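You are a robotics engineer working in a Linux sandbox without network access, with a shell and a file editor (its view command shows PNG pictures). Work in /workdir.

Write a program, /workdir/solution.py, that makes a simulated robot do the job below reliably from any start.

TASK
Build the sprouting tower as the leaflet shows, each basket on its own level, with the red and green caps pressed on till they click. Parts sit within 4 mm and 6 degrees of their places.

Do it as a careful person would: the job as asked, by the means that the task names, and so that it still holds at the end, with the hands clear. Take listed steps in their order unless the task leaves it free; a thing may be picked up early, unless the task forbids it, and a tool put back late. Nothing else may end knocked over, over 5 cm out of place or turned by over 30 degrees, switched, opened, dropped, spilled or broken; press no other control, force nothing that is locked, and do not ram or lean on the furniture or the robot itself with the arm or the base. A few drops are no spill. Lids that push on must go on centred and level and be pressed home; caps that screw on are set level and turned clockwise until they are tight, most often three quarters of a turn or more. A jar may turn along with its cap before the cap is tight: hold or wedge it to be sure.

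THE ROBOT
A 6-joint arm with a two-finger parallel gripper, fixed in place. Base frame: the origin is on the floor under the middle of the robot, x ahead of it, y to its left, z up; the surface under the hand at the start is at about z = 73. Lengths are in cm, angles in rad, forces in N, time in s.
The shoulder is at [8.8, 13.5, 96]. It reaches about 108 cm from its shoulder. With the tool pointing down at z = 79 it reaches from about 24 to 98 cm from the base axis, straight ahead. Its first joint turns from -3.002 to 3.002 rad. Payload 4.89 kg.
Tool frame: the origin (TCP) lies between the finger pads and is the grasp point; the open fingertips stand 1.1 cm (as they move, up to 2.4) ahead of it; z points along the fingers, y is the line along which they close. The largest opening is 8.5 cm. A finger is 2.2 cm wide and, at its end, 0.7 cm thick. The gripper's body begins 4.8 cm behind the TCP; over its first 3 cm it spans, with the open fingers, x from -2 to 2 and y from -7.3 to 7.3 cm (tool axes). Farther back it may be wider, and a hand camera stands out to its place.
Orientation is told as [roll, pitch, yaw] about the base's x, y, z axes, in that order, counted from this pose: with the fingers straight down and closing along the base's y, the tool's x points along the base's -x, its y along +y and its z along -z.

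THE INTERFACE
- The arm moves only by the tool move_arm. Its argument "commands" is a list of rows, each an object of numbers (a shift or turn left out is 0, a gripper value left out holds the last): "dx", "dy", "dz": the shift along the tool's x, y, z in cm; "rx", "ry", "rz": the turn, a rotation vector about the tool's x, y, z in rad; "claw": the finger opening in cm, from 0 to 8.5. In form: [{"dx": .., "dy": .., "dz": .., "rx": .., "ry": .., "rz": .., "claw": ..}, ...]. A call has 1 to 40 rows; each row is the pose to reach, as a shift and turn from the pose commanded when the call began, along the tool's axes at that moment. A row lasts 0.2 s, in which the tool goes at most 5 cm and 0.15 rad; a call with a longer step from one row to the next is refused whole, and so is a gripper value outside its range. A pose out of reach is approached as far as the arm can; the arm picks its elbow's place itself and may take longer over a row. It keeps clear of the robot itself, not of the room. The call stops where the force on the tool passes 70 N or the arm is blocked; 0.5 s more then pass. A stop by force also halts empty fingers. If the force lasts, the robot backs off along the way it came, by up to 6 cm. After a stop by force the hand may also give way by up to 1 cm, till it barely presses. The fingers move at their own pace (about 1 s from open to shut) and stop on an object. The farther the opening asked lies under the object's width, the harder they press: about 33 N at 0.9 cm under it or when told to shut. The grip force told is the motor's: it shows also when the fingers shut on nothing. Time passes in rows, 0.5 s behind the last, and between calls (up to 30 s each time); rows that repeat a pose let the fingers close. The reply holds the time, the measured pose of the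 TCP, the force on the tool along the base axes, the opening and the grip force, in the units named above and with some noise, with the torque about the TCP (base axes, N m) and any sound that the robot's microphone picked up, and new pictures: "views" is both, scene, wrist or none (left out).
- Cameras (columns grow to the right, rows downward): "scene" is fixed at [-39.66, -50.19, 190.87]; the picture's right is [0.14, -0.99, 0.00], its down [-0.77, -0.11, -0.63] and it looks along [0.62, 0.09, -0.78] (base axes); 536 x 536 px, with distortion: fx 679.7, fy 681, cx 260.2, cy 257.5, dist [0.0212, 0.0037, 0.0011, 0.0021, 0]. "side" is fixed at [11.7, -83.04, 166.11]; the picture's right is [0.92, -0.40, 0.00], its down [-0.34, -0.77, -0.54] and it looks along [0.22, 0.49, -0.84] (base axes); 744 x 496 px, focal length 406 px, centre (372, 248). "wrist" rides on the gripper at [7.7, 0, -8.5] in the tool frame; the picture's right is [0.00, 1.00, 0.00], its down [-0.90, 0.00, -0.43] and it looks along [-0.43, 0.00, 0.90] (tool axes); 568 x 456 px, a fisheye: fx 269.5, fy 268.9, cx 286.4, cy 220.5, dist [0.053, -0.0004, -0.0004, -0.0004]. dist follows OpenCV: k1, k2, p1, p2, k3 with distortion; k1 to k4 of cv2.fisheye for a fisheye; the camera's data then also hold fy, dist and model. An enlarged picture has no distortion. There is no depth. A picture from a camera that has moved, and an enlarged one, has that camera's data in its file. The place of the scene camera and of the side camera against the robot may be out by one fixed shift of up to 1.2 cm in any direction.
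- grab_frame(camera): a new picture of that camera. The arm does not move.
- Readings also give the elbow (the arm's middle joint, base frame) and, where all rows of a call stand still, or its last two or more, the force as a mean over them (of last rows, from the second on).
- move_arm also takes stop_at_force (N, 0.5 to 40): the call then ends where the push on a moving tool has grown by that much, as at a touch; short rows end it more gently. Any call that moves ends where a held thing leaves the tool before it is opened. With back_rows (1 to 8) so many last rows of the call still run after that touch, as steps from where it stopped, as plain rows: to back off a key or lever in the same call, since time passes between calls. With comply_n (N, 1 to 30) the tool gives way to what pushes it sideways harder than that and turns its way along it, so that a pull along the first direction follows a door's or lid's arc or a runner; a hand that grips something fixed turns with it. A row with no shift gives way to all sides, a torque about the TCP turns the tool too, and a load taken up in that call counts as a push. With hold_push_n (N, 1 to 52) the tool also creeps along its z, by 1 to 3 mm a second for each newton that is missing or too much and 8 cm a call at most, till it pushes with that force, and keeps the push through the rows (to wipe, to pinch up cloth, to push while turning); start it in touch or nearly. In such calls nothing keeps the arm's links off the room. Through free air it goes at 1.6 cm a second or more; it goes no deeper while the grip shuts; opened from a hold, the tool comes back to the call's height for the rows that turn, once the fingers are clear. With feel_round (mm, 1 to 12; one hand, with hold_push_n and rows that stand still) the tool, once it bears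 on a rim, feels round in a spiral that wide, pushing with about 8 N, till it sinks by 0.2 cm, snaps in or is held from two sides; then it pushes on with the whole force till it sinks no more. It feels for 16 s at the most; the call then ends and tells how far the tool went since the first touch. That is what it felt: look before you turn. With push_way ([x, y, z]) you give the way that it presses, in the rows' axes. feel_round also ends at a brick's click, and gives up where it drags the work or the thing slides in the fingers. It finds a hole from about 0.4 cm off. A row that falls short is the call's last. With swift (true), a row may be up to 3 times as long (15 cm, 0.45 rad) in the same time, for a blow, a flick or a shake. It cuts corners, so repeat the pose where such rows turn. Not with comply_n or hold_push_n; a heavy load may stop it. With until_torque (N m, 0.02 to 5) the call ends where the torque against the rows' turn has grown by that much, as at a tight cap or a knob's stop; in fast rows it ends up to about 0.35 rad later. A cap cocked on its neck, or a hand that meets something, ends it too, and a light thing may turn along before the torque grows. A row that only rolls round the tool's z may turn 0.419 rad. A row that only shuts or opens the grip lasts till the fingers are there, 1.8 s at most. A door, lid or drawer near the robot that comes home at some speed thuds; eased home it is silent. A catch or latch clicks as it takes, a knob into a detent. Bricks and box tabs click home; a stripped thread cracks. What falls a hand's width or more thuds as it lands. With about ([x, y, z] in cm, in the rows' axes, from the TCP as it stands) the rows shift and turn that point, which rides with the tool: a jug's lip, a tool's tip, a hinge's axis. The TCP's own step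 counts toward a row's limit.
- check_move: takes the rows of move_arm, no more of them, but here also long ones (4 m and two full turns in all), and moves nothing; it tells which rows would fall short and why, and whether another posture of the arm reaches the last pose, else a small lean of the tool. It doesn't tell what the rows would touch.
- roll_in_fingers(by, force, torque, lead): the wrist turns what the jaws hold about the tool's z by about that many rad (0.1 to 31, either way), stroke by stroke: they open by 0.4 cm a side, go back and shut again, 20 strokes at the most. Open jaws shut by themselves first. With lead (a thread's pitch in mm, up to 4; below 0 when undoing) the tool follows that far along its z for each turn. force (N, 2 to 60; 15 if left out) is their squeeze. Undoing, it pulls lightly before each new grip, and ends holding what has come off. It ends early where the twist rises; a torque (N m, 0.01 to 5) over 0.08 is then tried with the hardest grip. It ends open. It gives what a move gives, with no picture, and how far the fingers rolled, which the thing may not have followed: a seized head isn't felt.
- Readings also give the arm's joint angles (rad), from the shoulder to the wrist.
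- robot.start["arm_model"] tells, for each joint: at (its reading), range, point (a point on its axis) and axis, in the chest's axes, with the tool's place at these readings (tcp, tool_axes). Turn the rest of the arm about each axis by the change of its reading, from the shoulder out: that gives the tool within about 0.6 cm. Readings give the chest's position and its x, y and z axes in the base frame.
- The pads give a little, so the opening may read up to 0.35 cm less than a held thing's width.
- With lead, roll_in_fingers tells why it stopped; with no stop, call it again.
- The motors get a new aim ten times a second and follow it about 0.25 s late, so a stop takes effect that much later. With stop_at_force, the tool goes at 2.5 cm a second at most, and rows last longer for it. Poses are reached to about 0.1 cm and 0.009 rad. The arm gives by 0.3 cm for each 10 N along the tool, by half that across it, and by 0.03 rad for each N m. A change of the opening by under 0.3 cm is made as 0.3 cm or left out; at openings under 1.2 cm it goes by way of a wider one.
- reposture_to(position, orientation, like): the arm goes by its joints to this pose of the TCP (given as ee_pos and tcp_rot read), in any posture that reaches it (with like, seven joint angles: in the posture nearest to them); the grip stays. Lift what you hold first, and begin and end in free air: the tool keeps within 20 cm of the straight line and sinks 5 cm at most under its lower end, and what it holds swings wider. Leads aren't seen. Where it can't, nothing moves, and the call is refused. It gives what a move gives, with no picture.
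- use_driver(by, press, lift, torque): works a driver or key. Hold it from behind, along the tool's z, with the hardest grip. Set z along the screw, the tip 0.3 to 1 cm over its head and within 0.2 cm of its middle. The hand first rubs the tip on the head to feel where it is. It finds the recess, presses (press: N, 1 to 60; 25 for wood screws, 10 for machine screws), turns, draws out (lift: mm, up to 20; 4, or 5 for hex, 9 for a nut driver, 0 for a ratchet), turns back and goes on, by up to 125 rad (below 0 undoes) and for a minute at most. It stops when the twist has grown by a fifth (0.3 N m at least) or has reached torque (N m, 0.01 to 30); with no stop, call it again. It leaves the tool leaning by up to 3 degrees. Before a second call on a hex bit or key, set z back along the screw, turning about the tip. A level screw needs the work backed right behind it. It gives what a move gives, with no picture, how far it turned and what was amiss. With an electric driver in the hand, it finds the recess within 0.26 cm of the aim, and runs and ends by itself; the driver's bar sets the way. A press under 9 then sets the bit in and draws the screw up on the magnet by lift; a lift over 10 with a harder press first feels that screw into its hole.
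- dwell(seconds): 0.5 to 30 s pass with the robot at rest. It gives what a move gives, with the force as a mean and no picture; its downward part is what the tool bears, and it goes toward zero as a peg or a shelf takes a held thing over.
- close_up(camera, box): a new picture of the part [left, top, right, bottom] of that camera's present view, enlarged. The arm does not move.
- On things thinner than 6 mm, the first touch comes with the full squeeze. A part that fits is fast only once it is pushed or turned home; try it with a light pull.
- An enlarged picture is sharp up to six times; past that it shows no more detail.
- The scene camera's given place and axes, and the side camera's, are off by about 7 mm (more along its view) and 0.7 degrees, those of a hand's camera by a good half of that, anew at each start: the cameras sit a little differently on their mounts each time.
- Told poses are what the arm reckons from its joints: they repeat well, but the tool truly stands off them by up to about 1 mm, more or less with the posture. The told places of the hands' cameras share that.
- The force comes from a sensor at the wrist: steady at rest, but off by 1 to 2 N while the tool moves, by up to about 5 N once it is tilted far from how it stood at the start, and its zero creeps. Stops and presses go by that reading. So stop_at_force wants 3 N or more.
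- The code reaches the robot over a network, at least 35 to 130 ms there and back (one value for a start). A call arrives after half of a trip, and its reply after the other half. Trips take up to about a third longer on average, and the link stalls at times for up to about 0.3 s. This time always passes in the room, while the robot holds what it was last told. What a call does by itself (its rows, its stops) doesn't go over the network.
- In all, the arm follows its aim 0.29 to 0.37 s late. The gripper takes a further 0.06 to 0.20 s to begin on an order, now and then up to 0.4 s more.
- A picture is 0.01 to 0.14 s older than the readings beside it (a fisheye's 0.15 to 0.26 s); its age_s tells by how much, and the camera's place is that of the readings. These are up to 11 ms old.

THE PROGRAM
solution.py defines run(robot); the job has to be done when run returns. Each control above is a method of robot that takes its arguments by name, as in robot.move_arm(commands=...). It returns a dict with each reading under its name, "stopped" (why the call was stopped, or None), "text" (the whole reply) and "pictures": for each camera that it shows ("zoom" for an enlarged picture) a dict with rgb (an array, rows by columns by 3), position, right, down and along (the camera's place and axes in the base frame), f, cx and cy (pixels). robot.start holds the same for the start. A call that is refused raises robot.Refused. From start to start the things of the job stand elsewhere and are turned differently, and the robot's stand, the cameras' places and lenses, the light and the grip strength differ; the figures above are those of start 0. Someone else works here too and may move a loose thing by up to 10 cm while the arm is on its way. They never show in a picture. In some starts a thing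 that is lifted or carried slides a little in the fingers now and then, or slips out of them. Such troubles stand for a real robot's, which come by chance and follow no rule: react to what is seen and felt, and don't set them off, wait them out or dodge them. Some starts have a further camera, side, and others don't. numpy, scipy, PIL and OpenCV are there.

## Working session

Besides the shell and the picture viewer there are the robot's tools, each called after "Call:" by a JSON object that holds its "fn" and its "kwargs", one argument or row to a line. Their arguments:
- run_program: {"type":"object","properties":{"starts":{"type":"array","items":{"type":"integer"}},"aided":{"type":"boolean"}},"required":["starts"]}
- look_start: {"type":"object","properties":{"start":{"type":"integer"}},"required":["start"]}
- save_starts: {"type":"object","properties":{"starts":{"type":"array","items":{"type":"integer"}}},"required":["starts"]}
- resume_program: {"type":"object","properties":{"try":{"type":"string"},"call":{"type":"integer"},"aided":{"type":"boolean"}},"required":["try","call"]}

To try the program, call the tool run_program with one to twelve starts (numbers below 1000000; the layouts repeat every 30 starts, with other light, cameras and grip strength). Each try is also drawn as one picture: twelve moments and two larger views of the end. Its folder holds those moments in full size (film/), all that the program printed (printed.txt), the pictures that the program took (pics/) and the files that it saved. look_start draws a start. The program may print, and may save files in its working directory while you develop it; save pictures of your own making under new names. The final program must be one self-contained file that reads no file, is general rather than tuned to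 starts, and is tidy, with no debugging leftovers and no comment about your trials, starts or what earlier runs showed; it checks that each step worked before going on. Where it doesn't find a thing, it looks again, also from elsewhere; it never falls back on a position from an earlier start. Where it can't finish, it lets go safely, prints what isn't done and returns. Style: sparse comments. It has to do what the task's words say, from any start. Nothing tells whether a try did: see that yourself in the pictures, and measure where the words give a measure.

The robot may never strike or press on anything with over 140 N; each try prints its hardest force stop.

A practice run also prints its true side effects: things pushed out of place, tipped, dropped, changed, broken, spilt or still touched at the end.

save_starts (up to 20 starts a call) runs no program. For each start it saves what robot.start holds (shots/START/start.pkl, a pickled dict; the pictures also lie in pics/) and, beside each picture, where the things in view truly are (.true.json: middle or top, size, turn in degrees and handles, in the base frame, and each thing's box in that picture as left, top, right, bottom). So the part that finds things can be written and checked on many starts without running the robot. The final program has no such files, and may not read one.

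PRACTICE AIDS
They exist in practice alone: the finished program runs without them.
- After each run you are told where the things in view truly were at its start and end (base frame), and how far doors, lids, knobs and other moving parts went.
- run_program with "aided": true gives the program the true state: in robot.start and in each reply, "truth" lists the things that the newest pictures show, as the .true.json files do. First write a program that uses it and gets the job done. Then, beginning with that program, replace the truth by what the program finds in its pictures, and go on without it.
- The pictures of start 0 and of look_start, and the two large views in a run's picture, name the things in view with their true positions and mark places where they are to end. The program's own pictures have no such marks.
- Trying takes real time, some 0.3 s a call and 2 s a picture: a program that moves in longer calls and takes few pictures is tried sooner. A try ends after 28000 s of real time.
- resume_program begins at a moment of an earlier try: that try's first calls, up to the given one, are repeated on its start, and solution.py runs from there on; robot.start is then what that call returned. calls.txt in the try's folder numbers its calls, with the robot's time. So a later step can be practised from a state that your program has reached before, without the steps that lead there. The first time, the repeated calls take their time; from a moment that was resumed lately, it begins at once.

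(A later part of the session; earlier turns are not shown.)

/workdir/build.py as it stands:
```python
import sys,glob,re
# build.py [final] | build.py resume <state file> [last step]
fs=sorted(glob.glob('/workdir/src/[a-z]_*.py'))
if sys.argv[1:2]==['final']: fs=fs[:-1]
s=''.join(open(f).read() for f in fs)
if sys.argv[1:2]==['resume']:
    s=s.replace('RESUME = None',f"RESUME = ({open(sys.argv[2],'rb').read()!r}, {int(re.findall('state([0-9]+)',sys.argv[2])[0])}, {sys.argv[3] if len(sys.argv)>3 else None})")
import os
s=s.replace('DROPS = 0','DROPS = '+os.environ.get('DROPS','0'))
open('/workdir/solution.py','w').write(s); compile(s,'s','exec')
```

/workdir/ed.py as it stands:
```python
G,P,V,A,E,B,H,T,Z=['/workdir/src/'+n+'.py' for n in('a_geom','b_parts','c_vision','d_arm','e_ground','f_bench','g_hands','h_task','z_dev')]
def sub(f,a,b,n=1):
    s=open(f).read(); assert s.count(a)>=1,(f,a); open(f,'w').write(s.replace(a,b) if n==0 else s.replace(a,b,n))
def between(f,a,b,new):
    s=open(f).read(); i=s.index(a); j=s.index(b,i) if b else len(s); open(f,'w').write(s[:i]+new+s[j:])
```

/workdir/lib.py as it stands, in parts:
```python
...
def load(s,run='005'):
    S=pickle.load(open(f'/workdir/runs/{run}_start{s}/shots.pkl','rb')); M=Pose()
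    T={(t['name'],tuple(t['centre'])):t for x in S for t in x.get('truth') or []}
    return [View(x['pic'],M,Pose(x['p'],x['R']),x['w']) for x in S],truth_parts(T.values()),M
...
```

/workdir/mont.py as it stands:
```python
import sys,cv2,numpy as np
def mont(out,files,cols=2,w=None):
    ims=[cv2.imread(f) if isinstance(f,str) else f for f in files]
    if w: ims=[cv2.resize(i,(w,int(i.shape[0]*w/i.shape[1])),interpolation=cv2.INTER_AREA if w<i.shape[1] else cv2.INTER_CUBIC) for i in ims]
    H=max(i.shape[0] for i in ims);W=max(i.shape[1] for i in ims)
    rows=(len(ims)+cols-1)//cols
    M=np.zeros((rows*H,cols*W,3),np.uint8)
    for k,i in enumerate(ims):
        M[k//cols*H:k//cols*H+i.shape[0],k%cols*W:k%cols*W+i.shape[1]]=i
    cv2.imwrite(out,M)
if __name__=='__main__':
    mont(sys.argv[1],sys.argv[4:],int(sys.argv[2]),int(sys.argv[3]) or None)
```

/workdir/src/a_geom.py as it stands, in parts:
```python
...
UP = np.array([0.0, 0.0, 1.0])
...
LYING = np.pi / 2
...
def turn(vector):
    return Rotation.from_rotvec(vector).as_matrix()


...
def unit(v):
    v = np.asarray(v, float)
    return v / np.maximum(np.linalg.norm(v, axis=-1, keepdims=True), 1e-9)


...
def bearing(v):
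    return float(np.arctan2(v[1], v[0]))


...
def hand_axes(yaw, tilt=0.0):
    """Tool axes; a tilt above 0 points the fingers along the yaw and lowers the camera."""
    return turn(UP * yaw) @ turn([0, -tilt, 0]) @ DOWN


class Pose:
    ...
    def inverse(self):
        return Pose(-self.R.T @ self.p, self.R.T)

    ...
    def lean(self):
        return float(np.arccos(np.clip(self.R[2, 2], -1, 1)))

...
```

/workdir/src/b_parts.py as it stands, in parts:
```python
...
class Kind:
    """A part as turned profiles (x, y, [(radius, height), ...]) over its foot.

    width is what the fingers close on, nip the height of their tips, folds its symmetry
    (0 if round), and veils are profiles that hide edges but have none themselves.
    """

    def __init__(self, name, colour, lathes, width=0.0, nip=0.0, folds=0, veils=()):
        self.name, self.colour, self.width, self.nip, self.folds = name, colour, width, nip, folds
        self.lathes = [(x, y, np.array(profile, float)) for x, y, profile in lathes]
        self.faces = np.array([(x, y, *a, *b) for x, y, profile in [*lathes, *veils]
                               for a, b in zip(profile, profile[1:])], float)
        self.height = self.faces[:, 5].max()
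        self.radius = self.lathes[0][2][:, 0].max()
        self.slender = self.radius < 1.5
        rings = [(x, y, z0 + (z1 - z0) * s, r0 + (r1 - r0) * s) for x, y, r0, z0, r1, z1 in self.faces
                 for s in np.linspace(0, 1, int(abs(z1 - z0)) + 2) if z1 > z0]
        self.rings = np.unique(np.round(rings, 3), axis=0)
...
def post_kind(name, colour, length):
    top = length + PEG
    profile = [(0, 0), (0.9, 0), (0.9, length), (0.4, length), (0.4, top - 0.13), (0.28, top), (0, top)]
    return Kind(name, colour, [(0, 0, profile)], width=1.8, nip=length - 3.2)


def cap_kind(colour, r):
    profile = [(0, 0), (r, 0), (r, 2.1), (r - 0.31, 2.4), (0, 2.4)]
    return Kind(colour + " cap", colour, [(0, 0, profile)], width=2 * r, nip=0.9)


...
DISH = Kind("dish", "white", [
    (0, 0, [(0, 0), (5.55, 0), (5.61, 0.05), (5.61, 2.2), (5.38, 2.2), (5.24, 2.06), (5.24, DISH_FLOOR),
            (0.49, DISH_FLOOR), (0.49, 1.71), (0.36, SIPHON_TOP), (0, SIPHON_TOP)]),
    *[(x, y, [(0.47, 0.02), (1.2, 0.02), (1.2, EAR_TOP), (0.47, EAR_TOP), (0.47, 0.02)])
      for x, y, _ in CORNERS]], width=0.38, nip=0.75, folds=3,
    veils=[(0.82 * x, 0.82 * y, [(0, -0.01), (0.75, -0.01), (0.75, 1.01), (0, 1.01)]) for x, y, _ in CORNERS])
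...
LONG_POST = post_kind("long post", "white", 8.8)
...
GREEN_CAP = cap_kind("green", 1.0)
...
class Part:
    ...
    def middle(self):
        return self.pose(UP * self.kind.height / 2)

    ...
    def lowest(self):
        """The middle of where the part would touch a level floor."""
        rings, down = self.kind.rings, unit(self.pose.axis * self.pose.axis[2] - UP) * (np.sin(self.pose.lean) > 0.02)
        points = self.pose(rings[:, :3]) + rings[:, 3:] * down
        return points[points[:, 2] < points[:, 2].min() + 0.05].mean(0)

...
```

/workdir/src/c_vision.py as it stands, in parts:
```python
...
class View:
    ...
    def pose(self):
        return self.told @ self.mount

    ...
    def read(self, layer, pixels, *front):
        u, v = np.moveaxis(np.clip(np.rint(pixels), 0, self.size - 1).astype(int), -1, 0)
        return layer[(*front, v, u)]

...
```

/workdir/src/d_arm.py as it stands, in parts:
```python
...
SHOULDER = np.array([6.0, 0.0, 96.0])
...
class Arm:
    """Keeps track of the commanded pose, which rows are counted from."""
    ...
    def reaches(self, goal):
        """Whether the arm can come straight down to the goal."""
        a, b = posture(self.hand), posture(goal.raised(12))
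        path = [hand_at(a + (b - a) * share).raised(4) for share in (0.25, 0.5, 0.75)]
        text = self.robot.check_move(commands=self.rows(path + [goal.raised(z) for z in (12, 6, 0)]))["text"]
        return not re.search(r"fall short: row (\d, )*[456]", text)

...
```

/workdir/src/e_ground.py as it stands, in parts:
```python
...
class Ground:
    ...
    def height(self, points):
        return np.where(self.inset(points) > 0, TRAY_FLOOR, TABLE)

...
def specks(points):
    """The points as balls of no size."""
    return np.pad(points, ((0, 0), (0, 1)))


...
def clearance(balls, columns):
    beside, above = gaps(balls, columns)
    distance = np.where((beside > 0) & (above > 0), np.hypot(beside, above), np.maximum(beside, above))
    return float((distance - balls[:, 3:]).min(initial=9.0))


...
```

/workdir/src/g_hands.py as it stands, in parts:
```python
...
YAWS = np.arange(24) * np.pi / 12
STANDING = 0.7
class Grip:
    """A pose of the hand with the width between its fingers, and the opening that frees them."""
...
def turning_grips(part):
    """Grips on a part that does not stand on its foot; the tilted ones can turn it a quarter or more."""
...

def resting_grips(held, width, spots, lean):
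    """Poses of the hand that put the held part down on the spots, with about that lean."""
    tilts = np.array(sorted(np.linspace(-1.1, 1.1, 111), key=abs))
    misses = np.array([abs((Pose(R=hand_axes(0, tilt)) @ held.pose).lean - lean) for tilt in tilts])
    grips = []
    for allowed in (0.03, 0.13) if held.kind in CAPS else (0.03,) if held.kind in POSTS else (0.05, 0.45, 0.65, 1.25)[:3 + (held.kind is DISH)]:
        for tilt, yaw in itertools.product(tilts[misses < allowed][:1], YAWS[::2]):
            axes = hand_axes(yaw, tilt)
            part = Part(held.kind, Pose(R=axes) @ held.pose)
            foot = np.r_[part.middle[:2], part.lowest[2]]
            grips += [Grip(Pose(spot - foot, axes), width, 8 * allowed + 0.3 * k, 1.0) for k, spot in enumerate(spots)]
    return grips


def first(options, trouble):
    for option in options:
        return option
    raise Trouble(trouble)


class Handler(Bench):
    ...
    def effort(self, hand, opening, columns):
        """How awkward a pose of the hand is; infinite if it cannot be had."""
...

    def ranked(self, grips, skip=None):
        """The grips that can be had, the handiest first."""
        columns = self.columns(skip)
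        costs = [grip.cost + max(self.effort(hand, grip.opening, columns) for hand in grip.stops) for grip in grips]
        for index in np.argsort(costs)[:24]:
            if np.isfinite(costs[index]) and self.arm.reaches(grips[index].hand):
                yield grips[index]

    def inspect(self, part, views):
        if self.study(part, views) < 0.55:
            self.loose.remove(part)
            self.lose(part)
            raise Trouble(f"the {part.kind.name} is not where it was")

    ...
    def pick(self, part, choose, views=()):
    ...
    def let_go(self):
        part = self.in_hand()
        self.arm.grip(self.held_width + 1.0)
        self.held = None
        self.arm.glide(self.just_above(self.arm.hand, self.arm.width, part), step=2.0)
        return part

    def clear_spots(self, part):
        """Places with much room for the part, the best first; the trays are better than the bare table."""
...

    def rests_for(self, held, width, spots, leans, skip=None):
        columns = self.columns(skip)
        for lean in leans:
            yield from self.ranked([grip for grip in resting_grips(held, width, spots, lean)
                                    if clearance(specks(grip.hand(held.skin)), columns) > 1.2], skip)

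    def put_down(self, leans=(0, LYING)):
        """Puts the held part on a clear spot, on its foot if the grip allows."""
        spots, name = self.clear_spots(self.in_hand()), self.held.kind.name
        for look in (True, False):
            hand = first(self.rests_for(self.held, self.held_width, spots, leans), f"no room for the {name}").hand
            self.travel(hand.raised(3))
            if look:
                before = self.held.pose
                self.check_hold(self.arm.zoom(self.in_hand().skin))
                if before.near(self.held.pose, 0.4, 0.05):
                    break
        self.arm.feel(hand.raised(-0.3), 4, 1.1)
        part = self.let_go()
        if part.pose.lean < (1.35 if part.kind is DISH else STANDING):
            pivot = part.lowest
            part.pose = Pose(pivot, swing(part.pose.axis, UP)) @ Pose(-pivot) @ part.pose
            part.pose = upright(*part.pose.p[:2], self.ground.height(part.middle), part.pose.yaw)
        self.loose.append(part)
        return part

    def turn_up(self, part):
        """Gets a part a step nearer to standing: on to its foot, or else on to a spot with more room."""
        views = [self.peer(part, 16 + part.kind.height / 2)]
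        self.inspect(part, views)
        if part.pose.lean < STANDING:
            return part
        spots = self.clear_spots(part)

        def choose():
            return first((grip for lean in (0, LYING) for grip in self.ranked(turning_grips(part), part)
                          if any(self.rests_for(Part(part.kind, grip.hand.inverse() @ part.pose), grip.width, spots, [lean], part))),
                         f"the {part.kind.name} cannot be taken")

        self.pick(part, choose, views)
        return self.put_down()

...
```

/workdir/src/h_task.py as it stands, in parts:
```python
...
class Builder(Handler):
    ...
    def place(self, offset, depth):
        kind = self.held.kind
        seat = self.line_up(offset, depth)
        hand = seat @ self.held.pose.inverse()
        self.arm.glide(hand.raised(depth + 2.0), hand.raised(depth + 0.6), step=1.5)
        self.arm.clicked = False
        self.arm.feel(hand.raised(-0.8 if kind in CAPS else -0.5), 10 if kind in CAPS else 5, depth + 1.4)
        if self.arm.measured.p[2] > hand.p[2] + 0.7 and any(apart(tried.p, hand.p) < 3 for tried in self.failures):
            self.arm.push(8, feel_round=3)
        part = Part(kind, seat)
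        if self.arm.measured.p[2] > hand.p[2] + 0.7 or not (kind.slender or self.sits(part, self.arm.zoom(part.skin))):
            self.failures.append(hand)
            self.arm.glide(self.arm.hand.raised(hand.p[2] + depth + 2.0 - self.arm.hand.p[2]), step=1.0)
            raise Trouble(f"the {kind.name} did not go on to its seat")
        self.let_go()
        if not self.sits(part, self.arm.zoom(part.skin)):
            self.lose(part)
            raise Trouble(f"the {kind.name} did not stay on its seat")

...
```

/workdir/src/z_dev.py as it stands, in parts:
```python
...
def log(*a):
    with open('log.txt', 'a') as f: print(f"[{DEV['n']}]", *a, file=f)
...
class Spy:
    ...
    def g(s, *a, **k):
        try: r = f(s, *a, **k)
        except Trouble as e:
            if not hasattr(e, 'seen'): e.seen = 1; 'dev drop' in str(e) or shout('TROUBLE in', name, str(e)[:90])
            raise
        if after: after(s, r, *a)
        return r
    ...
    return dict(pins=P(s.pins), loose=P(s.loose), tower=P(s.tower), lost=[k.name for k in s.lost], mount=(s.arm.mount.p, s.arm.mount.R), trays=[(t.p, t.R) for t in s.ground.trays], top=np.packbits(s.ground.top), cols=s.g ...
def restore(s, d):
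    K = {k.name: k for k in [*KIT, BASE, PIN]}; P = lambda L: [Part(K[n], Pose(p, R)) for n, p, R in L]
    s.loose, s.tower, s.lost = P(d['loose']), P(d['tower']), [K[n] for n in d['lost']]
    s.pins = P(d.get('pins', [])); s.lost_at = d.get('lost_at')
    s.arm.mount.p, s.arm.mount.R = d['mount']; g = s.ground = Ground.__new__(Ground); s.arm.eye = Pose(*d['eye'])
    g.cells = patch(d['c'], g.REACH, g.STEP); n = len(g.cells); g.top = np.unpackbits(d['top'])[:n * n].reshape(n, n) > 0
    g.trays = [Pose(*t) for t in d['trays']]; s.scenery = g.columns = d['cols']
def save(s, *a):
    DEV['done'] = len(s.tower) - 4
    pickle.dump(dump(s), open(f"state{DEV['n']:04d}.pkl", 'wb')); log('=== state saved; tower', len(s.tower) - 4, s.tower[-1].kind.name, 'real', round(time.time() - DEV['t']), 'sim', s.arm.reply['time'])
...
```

Call:
{"fn": "run_program", "kwargs": {
  "starts": [14,15,16,17]
}}

```text
start 14: the program ran to its end; ended at 2290 s after 2481 calls; force stops 0; side effects: none; picture: runs/018_start14/film.png
truly, at the start (base frame, cm): sprouting tower base middle [36.6, -31.0, 75.3], turned 71.0 degrees; wheatgrass basket middle [16.0, -68.2, 76.3], turned -152.0 degrees; long post middle [48.6, -8.3, 79.1], turned -137.0 degrees; long post middle [52.4, -12.3, 79.1], turned -137.0 degrees; long post middle [52.6, -4.5, 79.1], turned -137.0 degrees; sprouting dish middle [65.7, -0.2, 74.6], turned -137.0 degrees; red cabbage basket middle [18.7, -45.5, 76.3], turned 96.0 degrees; short post middle [83.2, -11.4, 78.0], turned -137.0 degrees; short post middle [79.4, -7.4, 78.0], turned -137.0 degrees; short post middle [79.2, -15.2, 78.0], turned -137.0 degrees; sprouting dish middle [66.5, -20.0, 74.6], turned -137.0 degrees; wheat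 grain basket middle [33.2, -56.6, 76.3], turned -62.0 degrees; clear dome middle [5.8, -57.0, 77.7], turned -135.0 degrees; siphon cap middle [28.2, -50.7, 74.4], turned -129.0 degrees; siphon cap middle [19.0, -58.3, 74.4], turned 153.0 degrees; post cap middle [9.6, -49.8, 74.5], turned 21.0 degrees
truly, at the end (base frame, cm): sprouting tower base middle [36.6, -31.0, 75.3], turned 71.0 degrees; wheatgrass basket middle [36.6, -31.0, 77.2], turned -156.0 degrees; long post middle [41.9, -26.3, 81.8], turned -171.0 degrees; long post middle [37.9, -38.0, 81.8], turned -110.0 degrees; long post middle [29.8, -28.7, 81.8], turned -140.0 degrees; sprouting dish middle [36.8, -32.3, 86.1], turned -169.0 degrees; red cabbage basket middle [36.6, -31.0, 88.2], turned 92.0 degrees; short post middle [38.0, -38.0, 90.5], turned -96.0 degrees; short post middle [42.0, -26.3, 90.5], turned -141.0 degrees; short post middle [29.8, -28.7, 90.5], turned 175.0 degrees; sprouting dish middle [36.9, -32.3, 93.7], turned -168.0 degrees; wheat grain basket middle [36.6, -31.0, 95.8], turned -51.0 degrees; clear dome middle [36.7, -31.0, 97.2], turned -123.0 degrees; siphon cap middle [36.6, -31.0, 86.6], turned 116.0 degrees; siphon cap middle [36.6, -31.0, 94.2], turned -168.0 degrees; post cap middle [42.0, -26.3, 94.8], turned 50.0 degrees
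[386] lost green cap [ 21.51 -61.73  74.5 ]
[386] TROUBLE in inspect the green cap is not where it was
[393] took in [('green cap', [15.8, -64.4, 74.5], 1.6)]
[608] TROUBLE in pick the green cap cannot be taken
[777] TROUBLE in pick the green cap cannot be taken
[946] TROUBLE in pick the green cap cannot be taken
[951] found tower [ 36.55 -31.05  73.  ] 0.72
[1119] TROUBLE in pick the green cap cannot be taken
[1288] TROUBLE in pick the green cap cannot be taken
[1457] TROUBLE in pick the green cap cannot be taken
[1626] TROUBLE in pick the green cap cannot be taken
[1631] found tower [ 36.54 -31.03  73.  ] 0.722
[1799] TROUBLE in pick the green cap cannot be taken
[1968] TROUBLE in pick the green cap cannot be taken
[2137] TROUBLE in pick the green cap cannot be taken
[2306] TROUBLE in pick the green cap cannot be taken
[2311] found tower [ 36.56 -31.03  73.  ] 0.721
[2479] TROUBLE in pick the green cap cannot be taken
Stopped: the green cap cannot be taken. Not done: green cap.
real 2991 steps done 16

start 15: the program ran to its end; ended at 924 s after 511 calls; force stops 0; side effects: none; picture: runs/018_start15/film.png
truly, at the start (base frame, cm): sprouting tower base middle [53.6, -23.9, 75.3], turned -24.0 degrees; wheatgrass basket middle [34.5, -63.7, 76.3], turned -132.0 degrees; long post middle [61.3, -2.1, 79.1], turned -138.0 degrees; long post middle [65.1, -6.2, 79.1], turned -138.0 degrees; long post middle [65.4, 1.6, 79.1], turned -138.0 degrees; sprouting dish middle [78.5, 5.8, 74.6], turned -138.0 degrees; red cabbage basket middle [32.9, -34.7, 76.3], turned 34.0 degrees; short post middle [95.9, -5.7, 78.0], turned -138.0 degrees; short post middle [92.2, -1.7, 78.0], turned -138.0 degrees; short post middle [91.8, -9.5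, 78.0], turned -138.0 degrees; sprouting dish middle [79.1, -14.1, 74.6], turned -138.0 degrees; wheat grain basket middle [46.9, -50.0, 76.3], turned -132.0 degrees; clear dome middle [19.6, -49.7, 77.7], turned -132.0 degrees; siphon cap middle [40.5, -38.1, 74.4], turned -98.0 degrees; siphon cap middle [40.4, -59.6, 74.4], turned 168.0 degrees; post cap middle [37.4, -52.9, 74.5], turned 56.0 degrees
truly, at the end (base frame, cm): sprouting tower base middle [53.6, -23.9, 75.3], turned -24.0 degrees; wheatgrass basket middle [53.6, -23.9, 77.2], turned -126.0 degrees; long post middle [56.5, -17.4, 81.8], turned -150.0 degrees; long post middle [46.6, -24.7, 81.8], turned -147.0 degrees; long post middle [57.8, -29.7, 81.8], turned -101.0 degrees; sprouting dish middle [54.4, -25.0, 86.1], turned -144.0 degrees; red cabbage basket middle [53.6, -24.0, 88.2], turned 40.0 degrees; short post middle [57.8, -29.7, 90.5], turned -147.0 degrees; short post middle [56.6, -17.4, 90.5], turned -132.0 degrees; short post middle [46.6, -24.7, 90.5], turned -161.0 degrees; sprouting dish middle [54.5, -25.0, 93.7], turned -144.0 degrees; wheat grain basket middle [53.7, -24.0, 95.8], turned -126.0 degrees; clear dome middle [53.6, -24.0, 97.2], turned -126.0 degrees; siphon cap middle [53.7, -24.0, 86.6], turned -89.0 degrees; siphon cap middle [53.7, -23.9, 94.2], turned -114.0 degrees; post cap middle [57.8, -29.7, 94.8], turned 112.0 degrees
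[146] TROUBLE in travel the arm stopped on its way: stopped in row 6: the held thing left the tool; the commanded 
[147] lost red cap [ 37.4  -41.58  81.35]
[153] took in [('red cap', [37.8, -37.6, 74.4], 1.6)]
real 1477 steps done 17

start 16: the program ran to its end; ended at 892 s after 498 calls; force stops 0; side effects: none; picture: runs/018_start16/film.png
truly, at the start (base frame, cm): sprouting tower base middle [52.2, -40.2, 75.3], turned 138.0 degrees; wheatgrass basket middle [31.5, -75.1, 76.3], turned -131.0 degrees; long post middle [57.3, -17.0, 79.1], turned -130.0 degrees; long post middle [61.5, -20.5, 79.1], turned -130.0 degrees; long post middle [60.8, -12.8, 79.1], turned -130.0 degrees; sprouting dish middle [73.2, -6.9, 74.6], turned -130.0 degrees; red cabbage basket middle [24.2, -47.8, 76.3], turned -93.0 degrees; short post middle [92.0, -15.9, 78.0], turned -130.0 degrees; short post middle [87.7, -12.4, 78.0], turned -130.0 degrees; short post middle [88.5, -20.1, 78.0], turned -130.0 degrees; sprouting dish middle [76.5, -26.4, 74.6], turned -130.0 degrees; wheat grain basket middle [43.7, -61.1, 76.3], turned -131.0 degrees; clear dome middle [16.4, -61.2, 77.7], turned -131.0 degrees; siphon cap middle [27.8, -66.2, 74.4], turned 145.0 degrees; siphon cap middle [31.7, -63.2, 74.4], turned 171.0 degrees; post cap middle [42.1, -68.8, 74.5], turned -33.0 degrees
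truly, at the end (base frame, cm): sprouting tower base middle [52.2, -40.2, 75.3], turned 138.0 degrees; wheatgrass basket middle [52.2, -40.1, 77.2], turned -128.0 degrees; long post middle [50.0, -33.4, 81.8], turned -171.0 degrees; long post middle [59.2, -41.6, 81.8], turned -171.0 degrees; long post middle [47.5, -45.5, 81.8], turned -126.0 degrees; sprouting dish middle [53.6, -40.5, 86.1], turned -102.0 degrees; red cabbage basket middle [52.3, -40.2, 88.2], turned -90.0 degrees; short post middle [59.2, -41.6, 90.5], turned 114.0 degrees; short post middle [50.0, -33.5, 90.5], turned -127.0 degrees; short post middle [47.6, -45.5, 90.5], turned -126.0 degrees; sprouting dish middle [53.6, -40.5, 93.7], turned -101.0 degrees; wheat grain basket middle [52.3, -40.2, 95.8], turned -128.0 degrees; clear dome middle [52.3, -40.2, 97.2], turned -128.0 degrees; siphon cap middle [52.3, -40.2, 94.2], turned 154.0 degrees; siphon cap middle [52.3, -40.2, 86.6], turned 138.0 degrees; post cap middle [59.3, -41.6, 94.8], turned -111.0 degrees
[67] found tower [ 52.2  -40.16  73.  ] 1.89
[382] lost green cap [ 22.28 -70.52  74.5 ]
[382] TROUBLE in inspect the green cap is not where it was
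[389] took in [('green cap', [22.0, -70.7, 74.7], 0.0)]
real 1465 steps done 17

start 17: the program ran to its end; ended at 926 s after 517 calls; force stops 0; side effects: none; picture: runs/018_start17/film.png
truly, at the start (base frame, cm): sprouting tower base middle [53.1, -22.7, 75.3], turned 57.0 degrees; wheatgrass basket middle [31.5, -60.5, 76.3], turned -135.0 degrees; long post middle [57.9, 1.1, 79.1], turned -142.0 degrees; long post middle [61.2, -3.3, 79.1], turned -142.0 degrees; long post middle [62.2, 4.5, 79.1], turned -142.0 degrees; sprouting dish middle [75.6, 7.6, 74.6], turned -142.0 degrees; red cabbage basket middle [29.7, -32.5, 76.3], turned -135.0 degrees; short post middle [92.0, -5.3, 78.0], turned -142.0 degrees; short post middle [88.6, -0.9, 78.0], turned -142.0 degrees; short post middle [87.7, -8.6, 78.0], turned -142.0 degrees; sprouting dish middle [74.6, -12.3, 74.6], turned -142.0 degrees; wheat grain basket middle [44.5, -47.4, 76.3], turned -135.0 degrees; clear dome middle [15.3, -46.3, 77.7], turned -47.0 degrees; siphon cap middle [32.1, -42.4, 74.4], turned -83.0 degrees; siphon cap middle [36.8, -50.5, 74.4], turned 36.0 degrees; post cap middle [22.9, -59.4, 74.5], turned 42.0 degrees
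truly, at the end (base frame, cm): sprouting tower base middle [53.1, -22.7, 75.3], turned 57.0 degrees; wheatgrass basket middle [53.1, -22.7, 77.2], turned -138.0 degrees; long post middle [59.4, -19.6, 81.8], turned 169.0 degrees; long post middle [47.1, -18.8, 81.8], turned -146.0 degrees; long post middle [52.6, -29.8, 81.8], turned -116.0 degrees; sprouting dish middle [53.0, -24.1, 93.7], turned 177.0 degrees; red cabbage basket middle [53.1, -22.7, 88.2], turned -134.0 degrees; short post middle [52.6, -29.9, 90.5], turned -101.0 degrees; short post middle [47.1, -18.9, 90.5], turned -146.0 degrees; short post middle [59.5, -19.6, 90.5], turned 139.0 degrees; sprouting dish middle [53.0, -24.1, 86.1], turned 177.0 degrees; wheat grain basket middle [53.0, -22.7, 95.8], turned -134.0 degrees; clear dome middle [53.0, -22.7, 97.2], turned -50.0 degrees; siphon cap middle [53.1, -22.8, 86.6], turned 87.0 degrees; siphon cap middle [53.1, -22.8, 94.2], turned 87.0 degrees; post cap middle [47.1, -18.8, 94.8], turned 105.0 degrees
[171] TROUBLE in travel the arm stopped on its way: stopped in row 8: the held thing left the tool; the commanded 
[172] lost purple basket [ 41.98 -31.08  92.12]
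[178] took in [('purple basket', [36.7, -32.4, 76.6], 0.1)]
real 1466 steps done 17
```

```bash
cd /workdir; sed -n '/^\[386\]/,/^\[780\]/p' runs/018_start14/log.txt | grep -v " check " | cut -c1-190 | head -70; ls runs/018_start14/state* | tail -3; grep -c " check " runs/018_start14/log.txt
```

```text
[386]  fit study green cap 1 0.47 [ 22.71 -61.7   74.51] d [ 0.   -0.    0.01] [-0. -0. -0.] view 386
[386]  fit study green cap 1 0.32 [ 20.34 -61.74  74.52] d [0.03 0.   0.02] [-0. -0. -0.] view 386
[386]  fit study green cap 1 0.47 [ 22.71 -61.71  74.5 ] d [ 0.    0.   -0.01] [-0.  -0.5 -0. ] view 386
[386] lost green cap [ 21.51 -61.73  74.5 ]
[386] TROUBLE in inspect the green cap is not where it was
[391]  TRUE lost green cap []
[391]  hits [('green c', 0.79, [15.8, -64.4, 74.5], 1.6), ('green c', 0.62, [15.6, -64.3, 74.5], 1.6), ('green c', 0.5, [27.4, -64.4, 76.5], 1.6), ('green c', 0.44, [15.5, -64.0, 74.5], 1.6)
[393]  fit study green cap 1 0.55 [ 14.58 -64.4   74.5 ] d [-0.02  0.06  0.01] [ 0. -0.  0.] view 393
[393]  fit study green cap 1 0.94 [ 16.95 -64.31  74.5 ] d [ 0.04 -0.06  0.01] [-0.  -0.  -0.1] view 393
[393] took in [('green cap', [15.8, -64.4, 74.5], 1.6)]
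[393]  hits []
[395]  fit study green cap 1 0.94 [ 16.95 -64.29  74.51] d [ 0.   -0.02  0.01] [ 0. -0.  0.] view 395
[395]  fit study green cap 1 0.56 [ 14.58 -64.38  74.51] d [0.03 0.01 0.01] [ 0.  -0.   0.1] view 395
[403] move 3.6 t 761.7 [ 16.56 -70.    83.3 ] F [0.6, 1.3, 0.4] w 3.6 0.2 
[406]  fit study green cap 1 0.97 [ 16.92 -64.29  74.5 ] d [ 0.02  0.   -0.  ] [ 0.  -0.   0.2] view 406
[406]  fit study green cap 1 0.53 [ 14.58 -64.39  74.47] d [ 0.03 -0.01 -0.03] [ 0.  -0.   0.2] view 406
[408] move {'stop_at_force': 5} t 772.1 [ 14.52 -64.42  76.37] F [2.3, -1.2, 2.7] w 3.6 0.1 
[409] move 1.1 t 773.7 [ 14.52 -64.42  76.37] F [2.5, -1.1, 2.5] w 2.0 24.5 
[410] picked green cap posture [-1.84 63.69 79.39  0.19  0.52 -1.21] stretch 54
[413]  fit check_hold green cap 1 0.75 [ 31.72 -54.03  76.58] d [0.03 0.02 0.05] [-0.  -1.4  0. ] view 413
[414] move {'stop_at_force': 4} t 783.9 [ 33.28 -54.05  76.31] F [0.8, 6.1, -2.0] w 2.0 24.3 stopped in row 13: touch
[415] move 3.0 t 785.3 [ 33.28 -54.05  76.31] F [0.9, 6.7, -2.8] w 3.0 0.0 
[418] move 3.6 t 789.2 [ 33.3  -54.02  79.88] F [1.0, 6.7, -3.7] w 3.6 0.0 
[421]  fit study green cap 1 0.76 [ 31.59 -54.09  73.51] d [-0.09 -0.05  0.01] [-0. -0.  0.] view 421
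[421]  fit study green cap 1 0.77 [ 31.7  -53.99  75.85] d [ 0.02  0.05 -0.05] [-0. -0. -0.] view 421
[421]  fit study green cap 1 0.76 [ 31.58 -54.1   73.52] d [-0.    0.    0.01] [ 0.4  0.3 -0. ] view 421
[423] move {'stop_at_force': 5} t 798.9 [ 31.6  -54.08  76.85] F [0.8, 1.1, 0.5] w 3.6 0.0 
[424] move 1.1 t 800.4 [ 31.6  -54.08  76.86] F [1.0, 1.0, 0.9] w 1.96 22.8 
[425] picked green cap posture [-1.36 58.35 79.82  0.    0.   -1.  ] stretch 49
[428]  fit check_hold green cap 1 0.93 [ 29.79 -28.7   97.54] d [ 0.02 -0.03  0.02] [ 0.   0.3 -0. ] view 428
[428]  fit line_up long post 8 0.72 [ 41.93 -26.37  76.2 ] d [ 0.04 -0.09 -0.  ] [-0.   0.  -0.2] view 428
[428] seat [ 29.86 -28.75  93.6 ] hand z 96.98
[430] move {'stop_at_force': 10} t 815.9 [ 29.86 -28.73  97.07] F [1.1, 1.3, 1.3] w 1.96 22.9 stopped in row 19: touch
[431] move 2.96 t 817.4 [ 29.85 -28.73  97.07] F [1.1, 1.8, 0.0] w 3.0 0.1 
[433]  fit sits green cap 1 0.85 [ 29.71 -28.78  93.82] d [-0.15 -0.03  0.22] [-1.7  1.6  0. ] view 433
[435] move 0.0 t 821.6 [ 29.84 -28.66  99.99] F [1.1, 1.3, -0.1] w 0.0 23.9 
[437] move {'stop_at_force': 5} t 826.6 [ 29.86 -28.81  98.54] F [1.0, 1.3, 1.1] w 0.0 20.3 stopped in row 10: touch
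[438] move {'hold_push_n': 22, 'push_way': [0.0, -0.0019999986666669333, 0.9999980000006667]} t 828.9 [ 29.87 -28.85  98.49] F [0.8, 1.9, 21.1] w 0.0 19.1 
[439] move {'hold_push_n': 36, 'push_way': [0.003999989333341866, 0.002999971500070024, 0.9999875000500413]} t 831.3 [ 29.88 -28.92  98.37] F [-0.5, 2.9, 35.1] w 0.0 20.0 heard: snap
[440] === state saved; tower 16 green cap real 1315 sim 833.8
[442]  fit study green cap 1 0.57 [ 28.33 -63.52  74.54] d [-0.22 -0.07  0.01] [ 0.  -0.   1.9] view 442
[442]  fit study green cap 1 0.94 [ 26.94 -65.46  74.53] d [ 0.22 -0.01  0.  ] [ 0.  -0.   1.8] view 442
[469] move 3.6 t 843.1 [ 29.19 -70.05  83.35] F [0.9, 1.0, -0.4] w 3.6 0.1 
[472]  fit study green cap 1 0.96 [ 26.93 -65.46  74.54] d [0.   0.01 0.04] [-0.  -0.  -0.2] view 472
[472]  fit study green cap 1 0.62 [ 28.17 -63.73  74.57] d [ 0.27 -0.01  0.07] [ 0.   0.  -0.2] view 472
[474] move {'stop_at_force': 5} t 852.0 [ 27.69 -64.43  76.15] F [1.2, 1.1, 0.3] w 3.6 0.1 
[475] move 1.1 t 853.7 [ 27.61 -64.45  76.14] F [0.9, 0.6, 0.2] w 1.96 24.1 
[476] picked green cap posture [-1.44 66.7  79.17  0.   -0.   -0.75] stretch 57
[479]  fit check_hold green cap 1 0.92 [ 24.9  -59.09  77.52] d [ 0.01 -0.06 -0.04] [0.  0.1 0. ] view 479
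[480] move {'stop_at_force': 4} t 861.8 [ 25.53 -58.01  76.16] F [0.9, 0.3, 0.9] w 1.96 23.9 stopped in row 13: touch
[481] move 2.96 t 863.3 [ 25.53 -58.01  76.16] F [0.9, 0.7, 0.8] w 3.0 0.1 
[484]  fit study green cap 1 0.93 [ 24.93 -59.06  74.56] d [ 0.02 -0.02 -0.  ] [-0.  -0.  -0.4] view 484
[484]  fit study green cap 1 0.50 [ 26.14 -57.    74.56] d [-0.02  0.04  0.01] [ 0.  -0.  -0.4] view 484
[511] move 3.6 t 873.4 [ 27.42 -63.39  83.38] F [1.0, 1.4, 0.2] w 3.6 0.1 
[514]  fit study green cap 1 0.96 [ 24.92 -59.06  74.59] d [0.01 0.01 0.09] [-0.  -0.  -0.2] view 514
[514]  fit study green cap 1 0.60 [ 25.99 -57.26  74.56] d [ 0.3  -0.    0.06] [-0.   0.  -0.2] view 514
[516] move {'stop_at_force': 5} t 882.1 [ 25.6  -58.02  76.2 ] F [0.3, 1.0, 0.8] w 3.6 0.1 
[517] move 1.1 t 883.7 [ 25.6  -58.02  76.2 ] F [0.7, 1.1, 0.7] w 2.0 23.8 
[518] picked green cap posture [-1.47 59.72 79.17  0.   -0.   -0.64] stretch 50
[521]  fit check_hold green cap 1 0.91 [ 25.   -59.09  77.55] d [ 0.02  0.02 -0.  ] [ 0.  0. -0.] view 521
[522] move {'stop_at_force': 4} t 890.8 [ 25.65 -58.    76.19] F [0.5, 1.2, 0.7] w 2.0 23.6 stopped in row 13: touch
[523] move 3.0 t 892.2 [ 25.65 -58.    76.19] F [0.7, 1.3, 0.5] w 3.0 0.0 
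[526]  fit study green cap 1 0.94 [ 24.99 -59.1   74.5 ] d [-0.01 -0.01  0.01] [ 0.  -0.   0.2] view 526
[526]  fit study green cap 1 0.48 [ 26.17 -57.02  74.5 ] d [0.02 0.   0.01] [-0.  -0.   0.2] view 526
[553] move 3.6 t 902.2 [ 27.41 -63.39  83.3 ] F [0.1, 1.3, 0.2] w 3.6 0.1 
[556]  fit study green cap 1 0.96 [ 25.   -59.11  74.55] d [ 0.   -0.01  0.05] [-0.  -0.  -0.1] view 556
[556]  fit study green cap 1 0.60 [ 26.04 -57.29  74.5 ] d [0.31 0.02 0.01] [-0.   0.  -0.1] view 556
[558] move {'stop_at_force': 5} t 910.9 [ 25.64 -58.    76.16] F [1.0, 0.9, 0.3] w 3.6 0.1 
[559] move 1.1 t 912.4 [ 25.64 -58.    76.16] F [0.9, 1.2, 0.7] w 2.0 24.0 
[560] picked green cap posture [-1.47 59.75 79.17  0.    0.   -0.62] stretch 50
runs/018_start14/state0332.pkl
runs/018_start14/state0378.pkl
runs/018_start14/state0440.pkl
4
```

```bash
cd /workdir; sed -n '/^\[6[0-9]\]/p' runs/018_start16/log.txt | cut -c1-170 | head -14; echo; sed -n '/^\[37[0-9]\]/,/^\[392\]/p' runs/018_start16/log.txt | cut -c1-190 | head -30; grep "green cap" runs/018_start16/log.txt | head -8 | cut -c1-190
```

```text
[60] picked long post posture [-0.57 52.42 84.53  0.    0.    0.57] stretch 44
[63]  fit check_hold long post 1 0.62 [ 49.95 -33.36  80.29] d [-0.02 -0.   -0.02] [-0.1 -0.  -0. ] view 63
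[63]  fit line_up base 4 0.68 [ 52.23 -40.18  73.  ] d [ 0.05 -0.05  0.  ] [-0.  -0.  -0.1] view 63
[67]  fit find_tower base 5 0.92 [ 52.2  -40.16  73.  ] d [ 0.03 -0.03  0.  ] [-0.   0.   0.2] view 67
[67] found tower [ 52.2  -40.16  73.  ] 1.89

[370] move {'stop_at_force': 10} t 702.9 [ 50.08 -33.55  97.15] F [0.1, -0.4, 1.3] w 1.94 33.1 stopped in row 19: touch
[371] move 2.94 t 704.2 [ 50.08 -33.55  97.15] F [0.2, -0.5, 0.0] w 2.93 0.0 
[373]  fit sits green cap 1 0.84 [ 50.08 -33.46  93.77] d [0.03 0.03 0.17] [ 0.8 -1.6  0. ] view 373
[375] move 0.0 t 708.3 [ 50.07 -33.56 100.01] F [-0.3, -0.3, -0.3] w 0.0 31.2 
[377] move {'stop_at_force': 5} t 713.2 [ 50.05 -33.51  98.58] F [-0.2, -0.2, 0.8] w 0.0 33.6 stopped in row 10: touch
[378] move {'hold_push_n': 22, 'push_way': [-0.0019999986666669337, 0.003999981333365866, 0.9999900000273331]} t 715.4 [ 50.1  -33.5   98.49] F [-1.2, 0.4, 22.2] w 0.0 33.8 
[379] move {'hold_push_n': 36, 'push_way': [0.004999979166692707, 0.0019999736667356827, 0.9999855000517082]} t 717.7 [ 50.17 -33.54  98.38] F [-2.2, 2.2, 37.5] w 0.0 34.1 heard: snap
[380] === state saved; tower 15 green cap real 1155 sim 720.2
[382]  fit study green cap 1 0.31 [ 21.35 -72.15  74.5 ] d [-0.3  -0.32 -0.  ] [-0.  -0.   8.3] view 382
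[382]  fit study green cap 1 0.45 [ 22.96 -69.53  74.5 ] d [-0.37  0.22  0.  ] [-0.   0.  -1.1] view 382
[382]  fit study green cap 1 0.32 [ 22.91 -69.52  74.6 ] d [ 0.01 -0.05  0.1 ] [-0.1  5.   1.8] view 382
[382] lost green cap [ 22.28 -70.52  74.5 ]
[382] TROUBLE in inspect the green cap is not where it was
[387]  TRUE lost green cap []
[387]  hits [('green c', 0.9, [21.9, -70.7, 74.7], 0.0), ('green c', 0.65, [41.2, -68.4, 76.5], 1.6), ('green c', 0.63, [41.2, -68.5, 76.5], 1.6), ('green c', 0.45, [41.8, -68.9, 76.5], 1.6)
[389]  fit study green cap 1 0.96 [ 21.99 -70.72  73.51] d [-0.   -0.04  0.01] [-0.  0.  0.] view 389
[389]  fit study green cap 1 0.87 [ 21.99 -70.68  75.89] d [-0.03  0.04 -0.02] [ 0. -0.  0.] view 389
[389] took in [('green cap', [22.0, -70.7, 74.7], 0.0)]
[389]  hits []
[391] move 3.6 t 738.2 [ 23.05 -75.77  87.27] F [-0.1, -0.2, -0.1] w 3.61 0.1 
[394]  fit study green cap 1 0.92 [ 21.99 -70.8   73.5 ] d [-0.07  0.06  0.  ] [ 0. -0. -0.] view 394
[394]  fit study green cap 1 0.88 [ 22.06 -70.69  75.84] d [ 0.01  0.07 -0.06] [-0.  0. -0.] view 394
[396] move {'stop_at_force': 5} t 746.2 [ 22.   -70.8   76.78] F [-0.3, -0.1, 0.1] w 3.61 0.0 
[397] move 1.1 t 747.7 [ 22.   -70.8   76.79] F [-0.2, -0.1, 0.4] w 1.98 34.8 
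[398] picked green cap posture [-1.53 71.36 79.84  0.    0.   -0.56] stretch 62
[402]  fit check_hold green cap 1 0.89 [ 47.67 -45.61  97.48] d [ 0.01  0.   -0.03] [-0.  -0.2  0. ] view 402
[402]  fit line_up long post 8 0.71 [ 50.13 -33.42  76.2 ] d [ 0.07  0.07 -0.  ] [0.  0.  0.1] view 402
[402] seat [ 47.64 -45.46  93.6 ] hand z 96.86
[404] move {'stop_at_force': 10} t 765.0 [ 47.64 -45.5   97.03] F [-0.2, -0.1, 0.9] w 1.98 34.4 stopped in row 19: touch
[405] move 2.98 t 766.2 [ 47.64 -45.38  97.04] F [0.1, 0.4, 0.2] w 3.0 0.1 
[33]    green cap [ 29.16 -56.09  74.5 ] 2.07
[33]    green cap [ 42.23 -68.84  74.5 ] 0.94
[33]    green cap [ 21.9  -70.72  74.5 ] 0.99
[37]  refresh green cap 0.42 [ 21.24 -71.73  74.5 ]
[149]  refresh green cap 0.41 [ 21.24 -71.73  74.5 ]
[337]  fit study green cap 1 0.64 [ 29.62 -56.95  74.51] d [0.22 0.01 0.01] [ 0.   0.  -2.8] view 337
[337]  fit study green cap 1 0.85 [ 28.71 -55.07  74.51] d [0.09 0.09 0.01] [-0.  -0.  -2.7] view 337
[337]  fit study green cap 1 0.93 [ 28.72 -55.08  74.41] d [ 0.01  0.   -0.1 ] [ 0.  -5.2 -0.1] view 337
```

```bash
cd /workdir; python mont.py tmp/m.png 4 340 runs/018_start14/o0406.jpg runs/018_start14/o0514.jpg runs/018_start16/o0389.jpg runs/018_start16/o0337.jpg
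python - <<'EOF'
from ed import *
between(H,'def resting_grips','def first(','''def resting_grips(held, width, spots, lean):
    """Poses of the hand that put the held part down on the spots, with about that lean."""
    tilts, axis = np.array(sorted(np.linspace(-1.1, 1.1, 111), key=abs)), held.pose.axis
    misses = np.abs(np.arccos(np.clip(-axis[0] * np.sin(tilts) - axis[2] * np.cos(tilts), -1, 1)) - lean)
    grips = []
    for allowed in held.kind.slack:
        for tilt, yaw in itertools.product(tilts[misses < allowed][:1], YAWS[::2]):
            axes = hand_axes(yaw, tilt)
            part = Part(held.kind, Pose(R=axes) @ held.pose)
            foot = np.r_[part.middle[:2], part.lowest[2]]
            grips += [Grip(Pose(spot - foot, axes), width, 8 * allowed + 0.3 * k, 1.0) for k, spot in enumerate(spots)]
    return grips


''')
sub(P,'''    width is what the fingers close on, nip the height of their tips, folds its symmetry
    (0 if round), and veils are profiles that hide edges but have none themselves.
    """

    def __init__(self, name, colour, lathes, width=0.0, nip=0.0, folds=0, veils=()):
        self.name, self.colour, self.width, self.nip, self.folds = name, colour, width, nip, folds
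''','''    width is what the fingers close on, nip the height of their tips, folds its symmetry (0 if round),
    slack the leans from which it drops on to its foot, and veils hide edges but have none themselves.
    """

    def __init__(self, name, colour, lathes, width=0.0, nip=0.0, folds=0, slack=(0.05, 0.45, 0.65), veils=()):
        self.name, self.colour, self.width, self.nip, self.folds, self.slack = name, colour, width, nip, folds, slack
''')
sub(P,'nip=length - 3.2)','nip=length - 3.2, slack=(0.03,))')
sub(P,'width=2 * r, nip=0.9)','width=2 * r, nip=0.9, slack=(0.03, 0.13))')
sub(P,'nip=0.75, folds=3,','nip=0.75, folds=3, slack=(0.05, 0.45, 1.25),')
sub(H,'''(1.35 if part.kind is DISH else STANDING)''','''max(STANDING, part.kind.slack[-1] + 0.1)''')
between(H,'    def ranked','    def inspect','''    def ranked(self, grips, skip=None, useful=lambda grip: True):
        """The useful grips that can be had, the handiest first."""
        columns = self.columns(skip)
        costs = [grip.cost + max(self.effort(hand, grip.opening, columns) for hand in grip.stops) for grip in grips]
        candidates = (grips[index] for index in np.argsort(costs) if np.isfinite(costs[index]) and useful(grips[index]))
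        return (grip for grip in itertools.islice(candidates, 24) if self.arm.reaches(grip.hand))

''')
between(H,'''        def choose():
            return first((grip for lean''','''        self.pick(part, choose, views)''','''        def can_rest(lean, grip):
            return any(self.rests_for(Part(part.kind, grip.hand.inverse() @ part.pose), grip.width, spots, [lean], part))

        def choose():
            return first((grip for lean in (0, LYING)
                          for grip in self.ranked(turning_grips(part), part, functools.partial(can_rest, lean))),
                         f"the {part.kind.name} cannot be taken")

''')
EOF
cat > f1.py <<'EOF'
from lib import *
import sys
R=hand_axes(0,.4); a=unit([.3,.2,.9]); print((R@a)[2], -a[0]*np.sin(.4)-a[2]*np.cos(.4))
src=open('src/z_dev.py').read(); exec(src[src.index('def restore'):src.index('def save')])
b=Builder.__new__(Builder); b.arm=Arm.__new__(Arm); b.arm.mount=Pose(); b.failures=[]; b.least_room=.1; b.arm.reaches=lambda g:True; b.held=None
restore(b,pickle.load(open(sys.argv[1],'rb'))); b.arm.hand=Pose((30,-50,95),hand_axes(-1.2)); b.loose=[]
for kind in (GREEN_CAP,LONG_POST):
  for xy in [(25,-59),(8,-50),(12,-70),(22,-42),(33,-72),(50,-10),(80,-12),(65,0)]:
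    o=''; t=time.time()
    for d in np.arange(12)*np.pi/6:
        Rm=turn(UP*(d+bearing(np.r_[xy,0]-SHOULDER)))@turn([0,LYING,0]); z=float(b.ground.height(np.r_[xy,73.]))+kind.radius
        part=Part(kind,Pose(np.r_[xy,z]-Rm[:,2]*kind.height/2,Rm)); spots=b.clear_spots(part)
        ok=lambda lean:any(b.ranked(turning_grips(part),part,lambda g:any(b.rests_for(Part(kind,g.hand.inverse()@part.pose),g.width,spots,[lean],part))))
        o+='S' if ok(0) else 'l' if ok(LYING) else '-'
    print(kind.name,xy,o,round(time.time()-t))
EOF
timeout 560 python f1.py runs/018_start14/state0440.pkl
```

```text
-0.9754979960653434 -0.9754979960653434
green cap (25, -59) SSSSllSSSSSS 7
green cap (8, -50) SSSSSSSlllSS 5
green cap (12, -70) SSSSSSSSSSSS 5
green cap (22, -42) llllllllSSSS 8
green cap (33, -72) llSSSSSSSSSl 7
green cap (50, -10) SlllSSSllllS 7
green cap (80, -12) lSSlSSSSSSll 8
green cap (65, 0) SSSSSSSSlSSS 6
long post (25, -59) SSSSSSSSSSSS 18
long post (8, -50) SSSSSSSSSSSS 9
long post (12, -70) SSSSSSSSSSSS 13
long post (22, -42) S-llllS-SSSS 19
long post (33, -72) lSSSSSSSSSSl 15
long post (50, -10) SSSSSSSSSllS 16
long post (80, -12) SSSSSSSSSSSS 17
long post (65, 0) SSSSSSSSSSSS 15
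```

View /workdir/tmp/m.png

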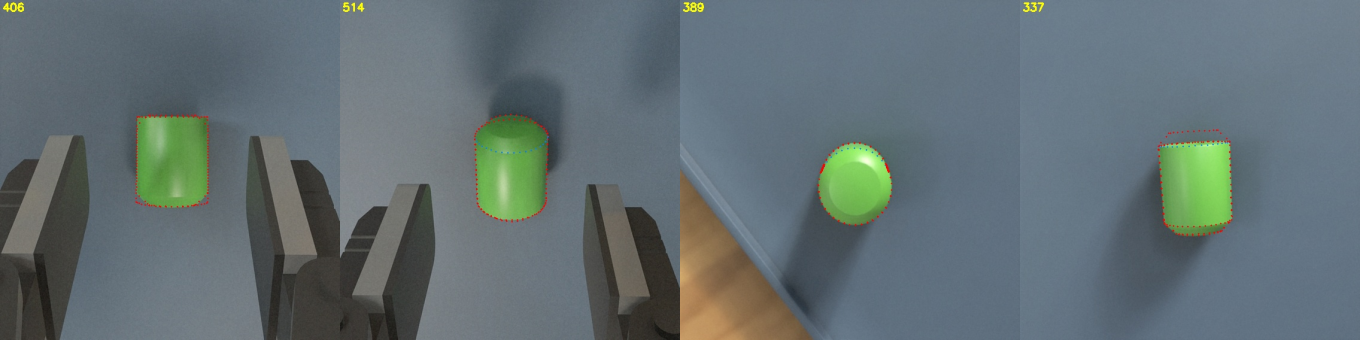

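```bash
cd /workdir; python - <<'EOF'
from ed import *
between(H,'    def rests_for','    def put_down','''    def grips_to_rest(self, part, spots, lean, skip):
        """Grips by which a part that does not stand can be put on one of the spots with that lean."""
        def useful(grip):
            return any(self.rests_for(Part(part.kind, grip.hand.inverse() @ part.pose), grip.width, spots, lean, skip))

        return self.ranked(turning_grips(part), skip, useful)

    def rests_for(self, held, width, spots, lean, skip=None):
        """Ways to put the held part down with that lean; if lying, then so that it can be stood up."""
        columns = self.columns(skip)

        def useful(grip):
            part = Part(held.kind, grip.hand @ held.pose)
            return clearance(specks(part.skin), columns) > 1.2 and (not lean or any(self.grips_to_rest(part, spots, 0, skip)))

        return self.ranked(resting_grips(held, width, spots, lean), skip, useful)

''')
sub(H,'''            hand = first(self.rests_for(self.held, self.held_width, spots, leans), f"no room for the {name}").hand
''','''            hand = first((grip for lean in leans for grip in self.rests_for(self.held, self.held_width, spots, lean)),
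                         f"no room for the {name}").hand
''')
sub(H,'''        part = self.let_go()
        if part.pose.lean <''','''        self.failures.append(hand)
        part = self.let_go()
        if part.pose.lean <''')
between(H,'''        def can_rest''','''        self.pick(part, choose, views)''','''        def choose():
            return first((grip for lean in (0, LYING) for grip in self.grips_to_rest(part, spots, lean, part)),
                         f"the {part.kind.name} cannot be taken")

''')
EOF
python build.py resume runs/018_start14/state0440.pkl
python - <<'EOF'
import re,glob,os
from mont import mont
fs=[]
for r in ['018_start15','018_start16','018_start17','014_start11']:
    c=sorted({int(m) for m in re.findall(r'fit study \w+ cap.*view (\d+)',open(f'/workdir/runs/{r}/log.txt').read())})
    fs+=[f'/workdir/runs/{r}/o{k:04d}.jpg' for k in c[1::3]][:6]
mont('/workdir/tmp/m.png',[f for f in fs if os.path.exists(f)],8,180)
EOF
```

```text
(no output)
```

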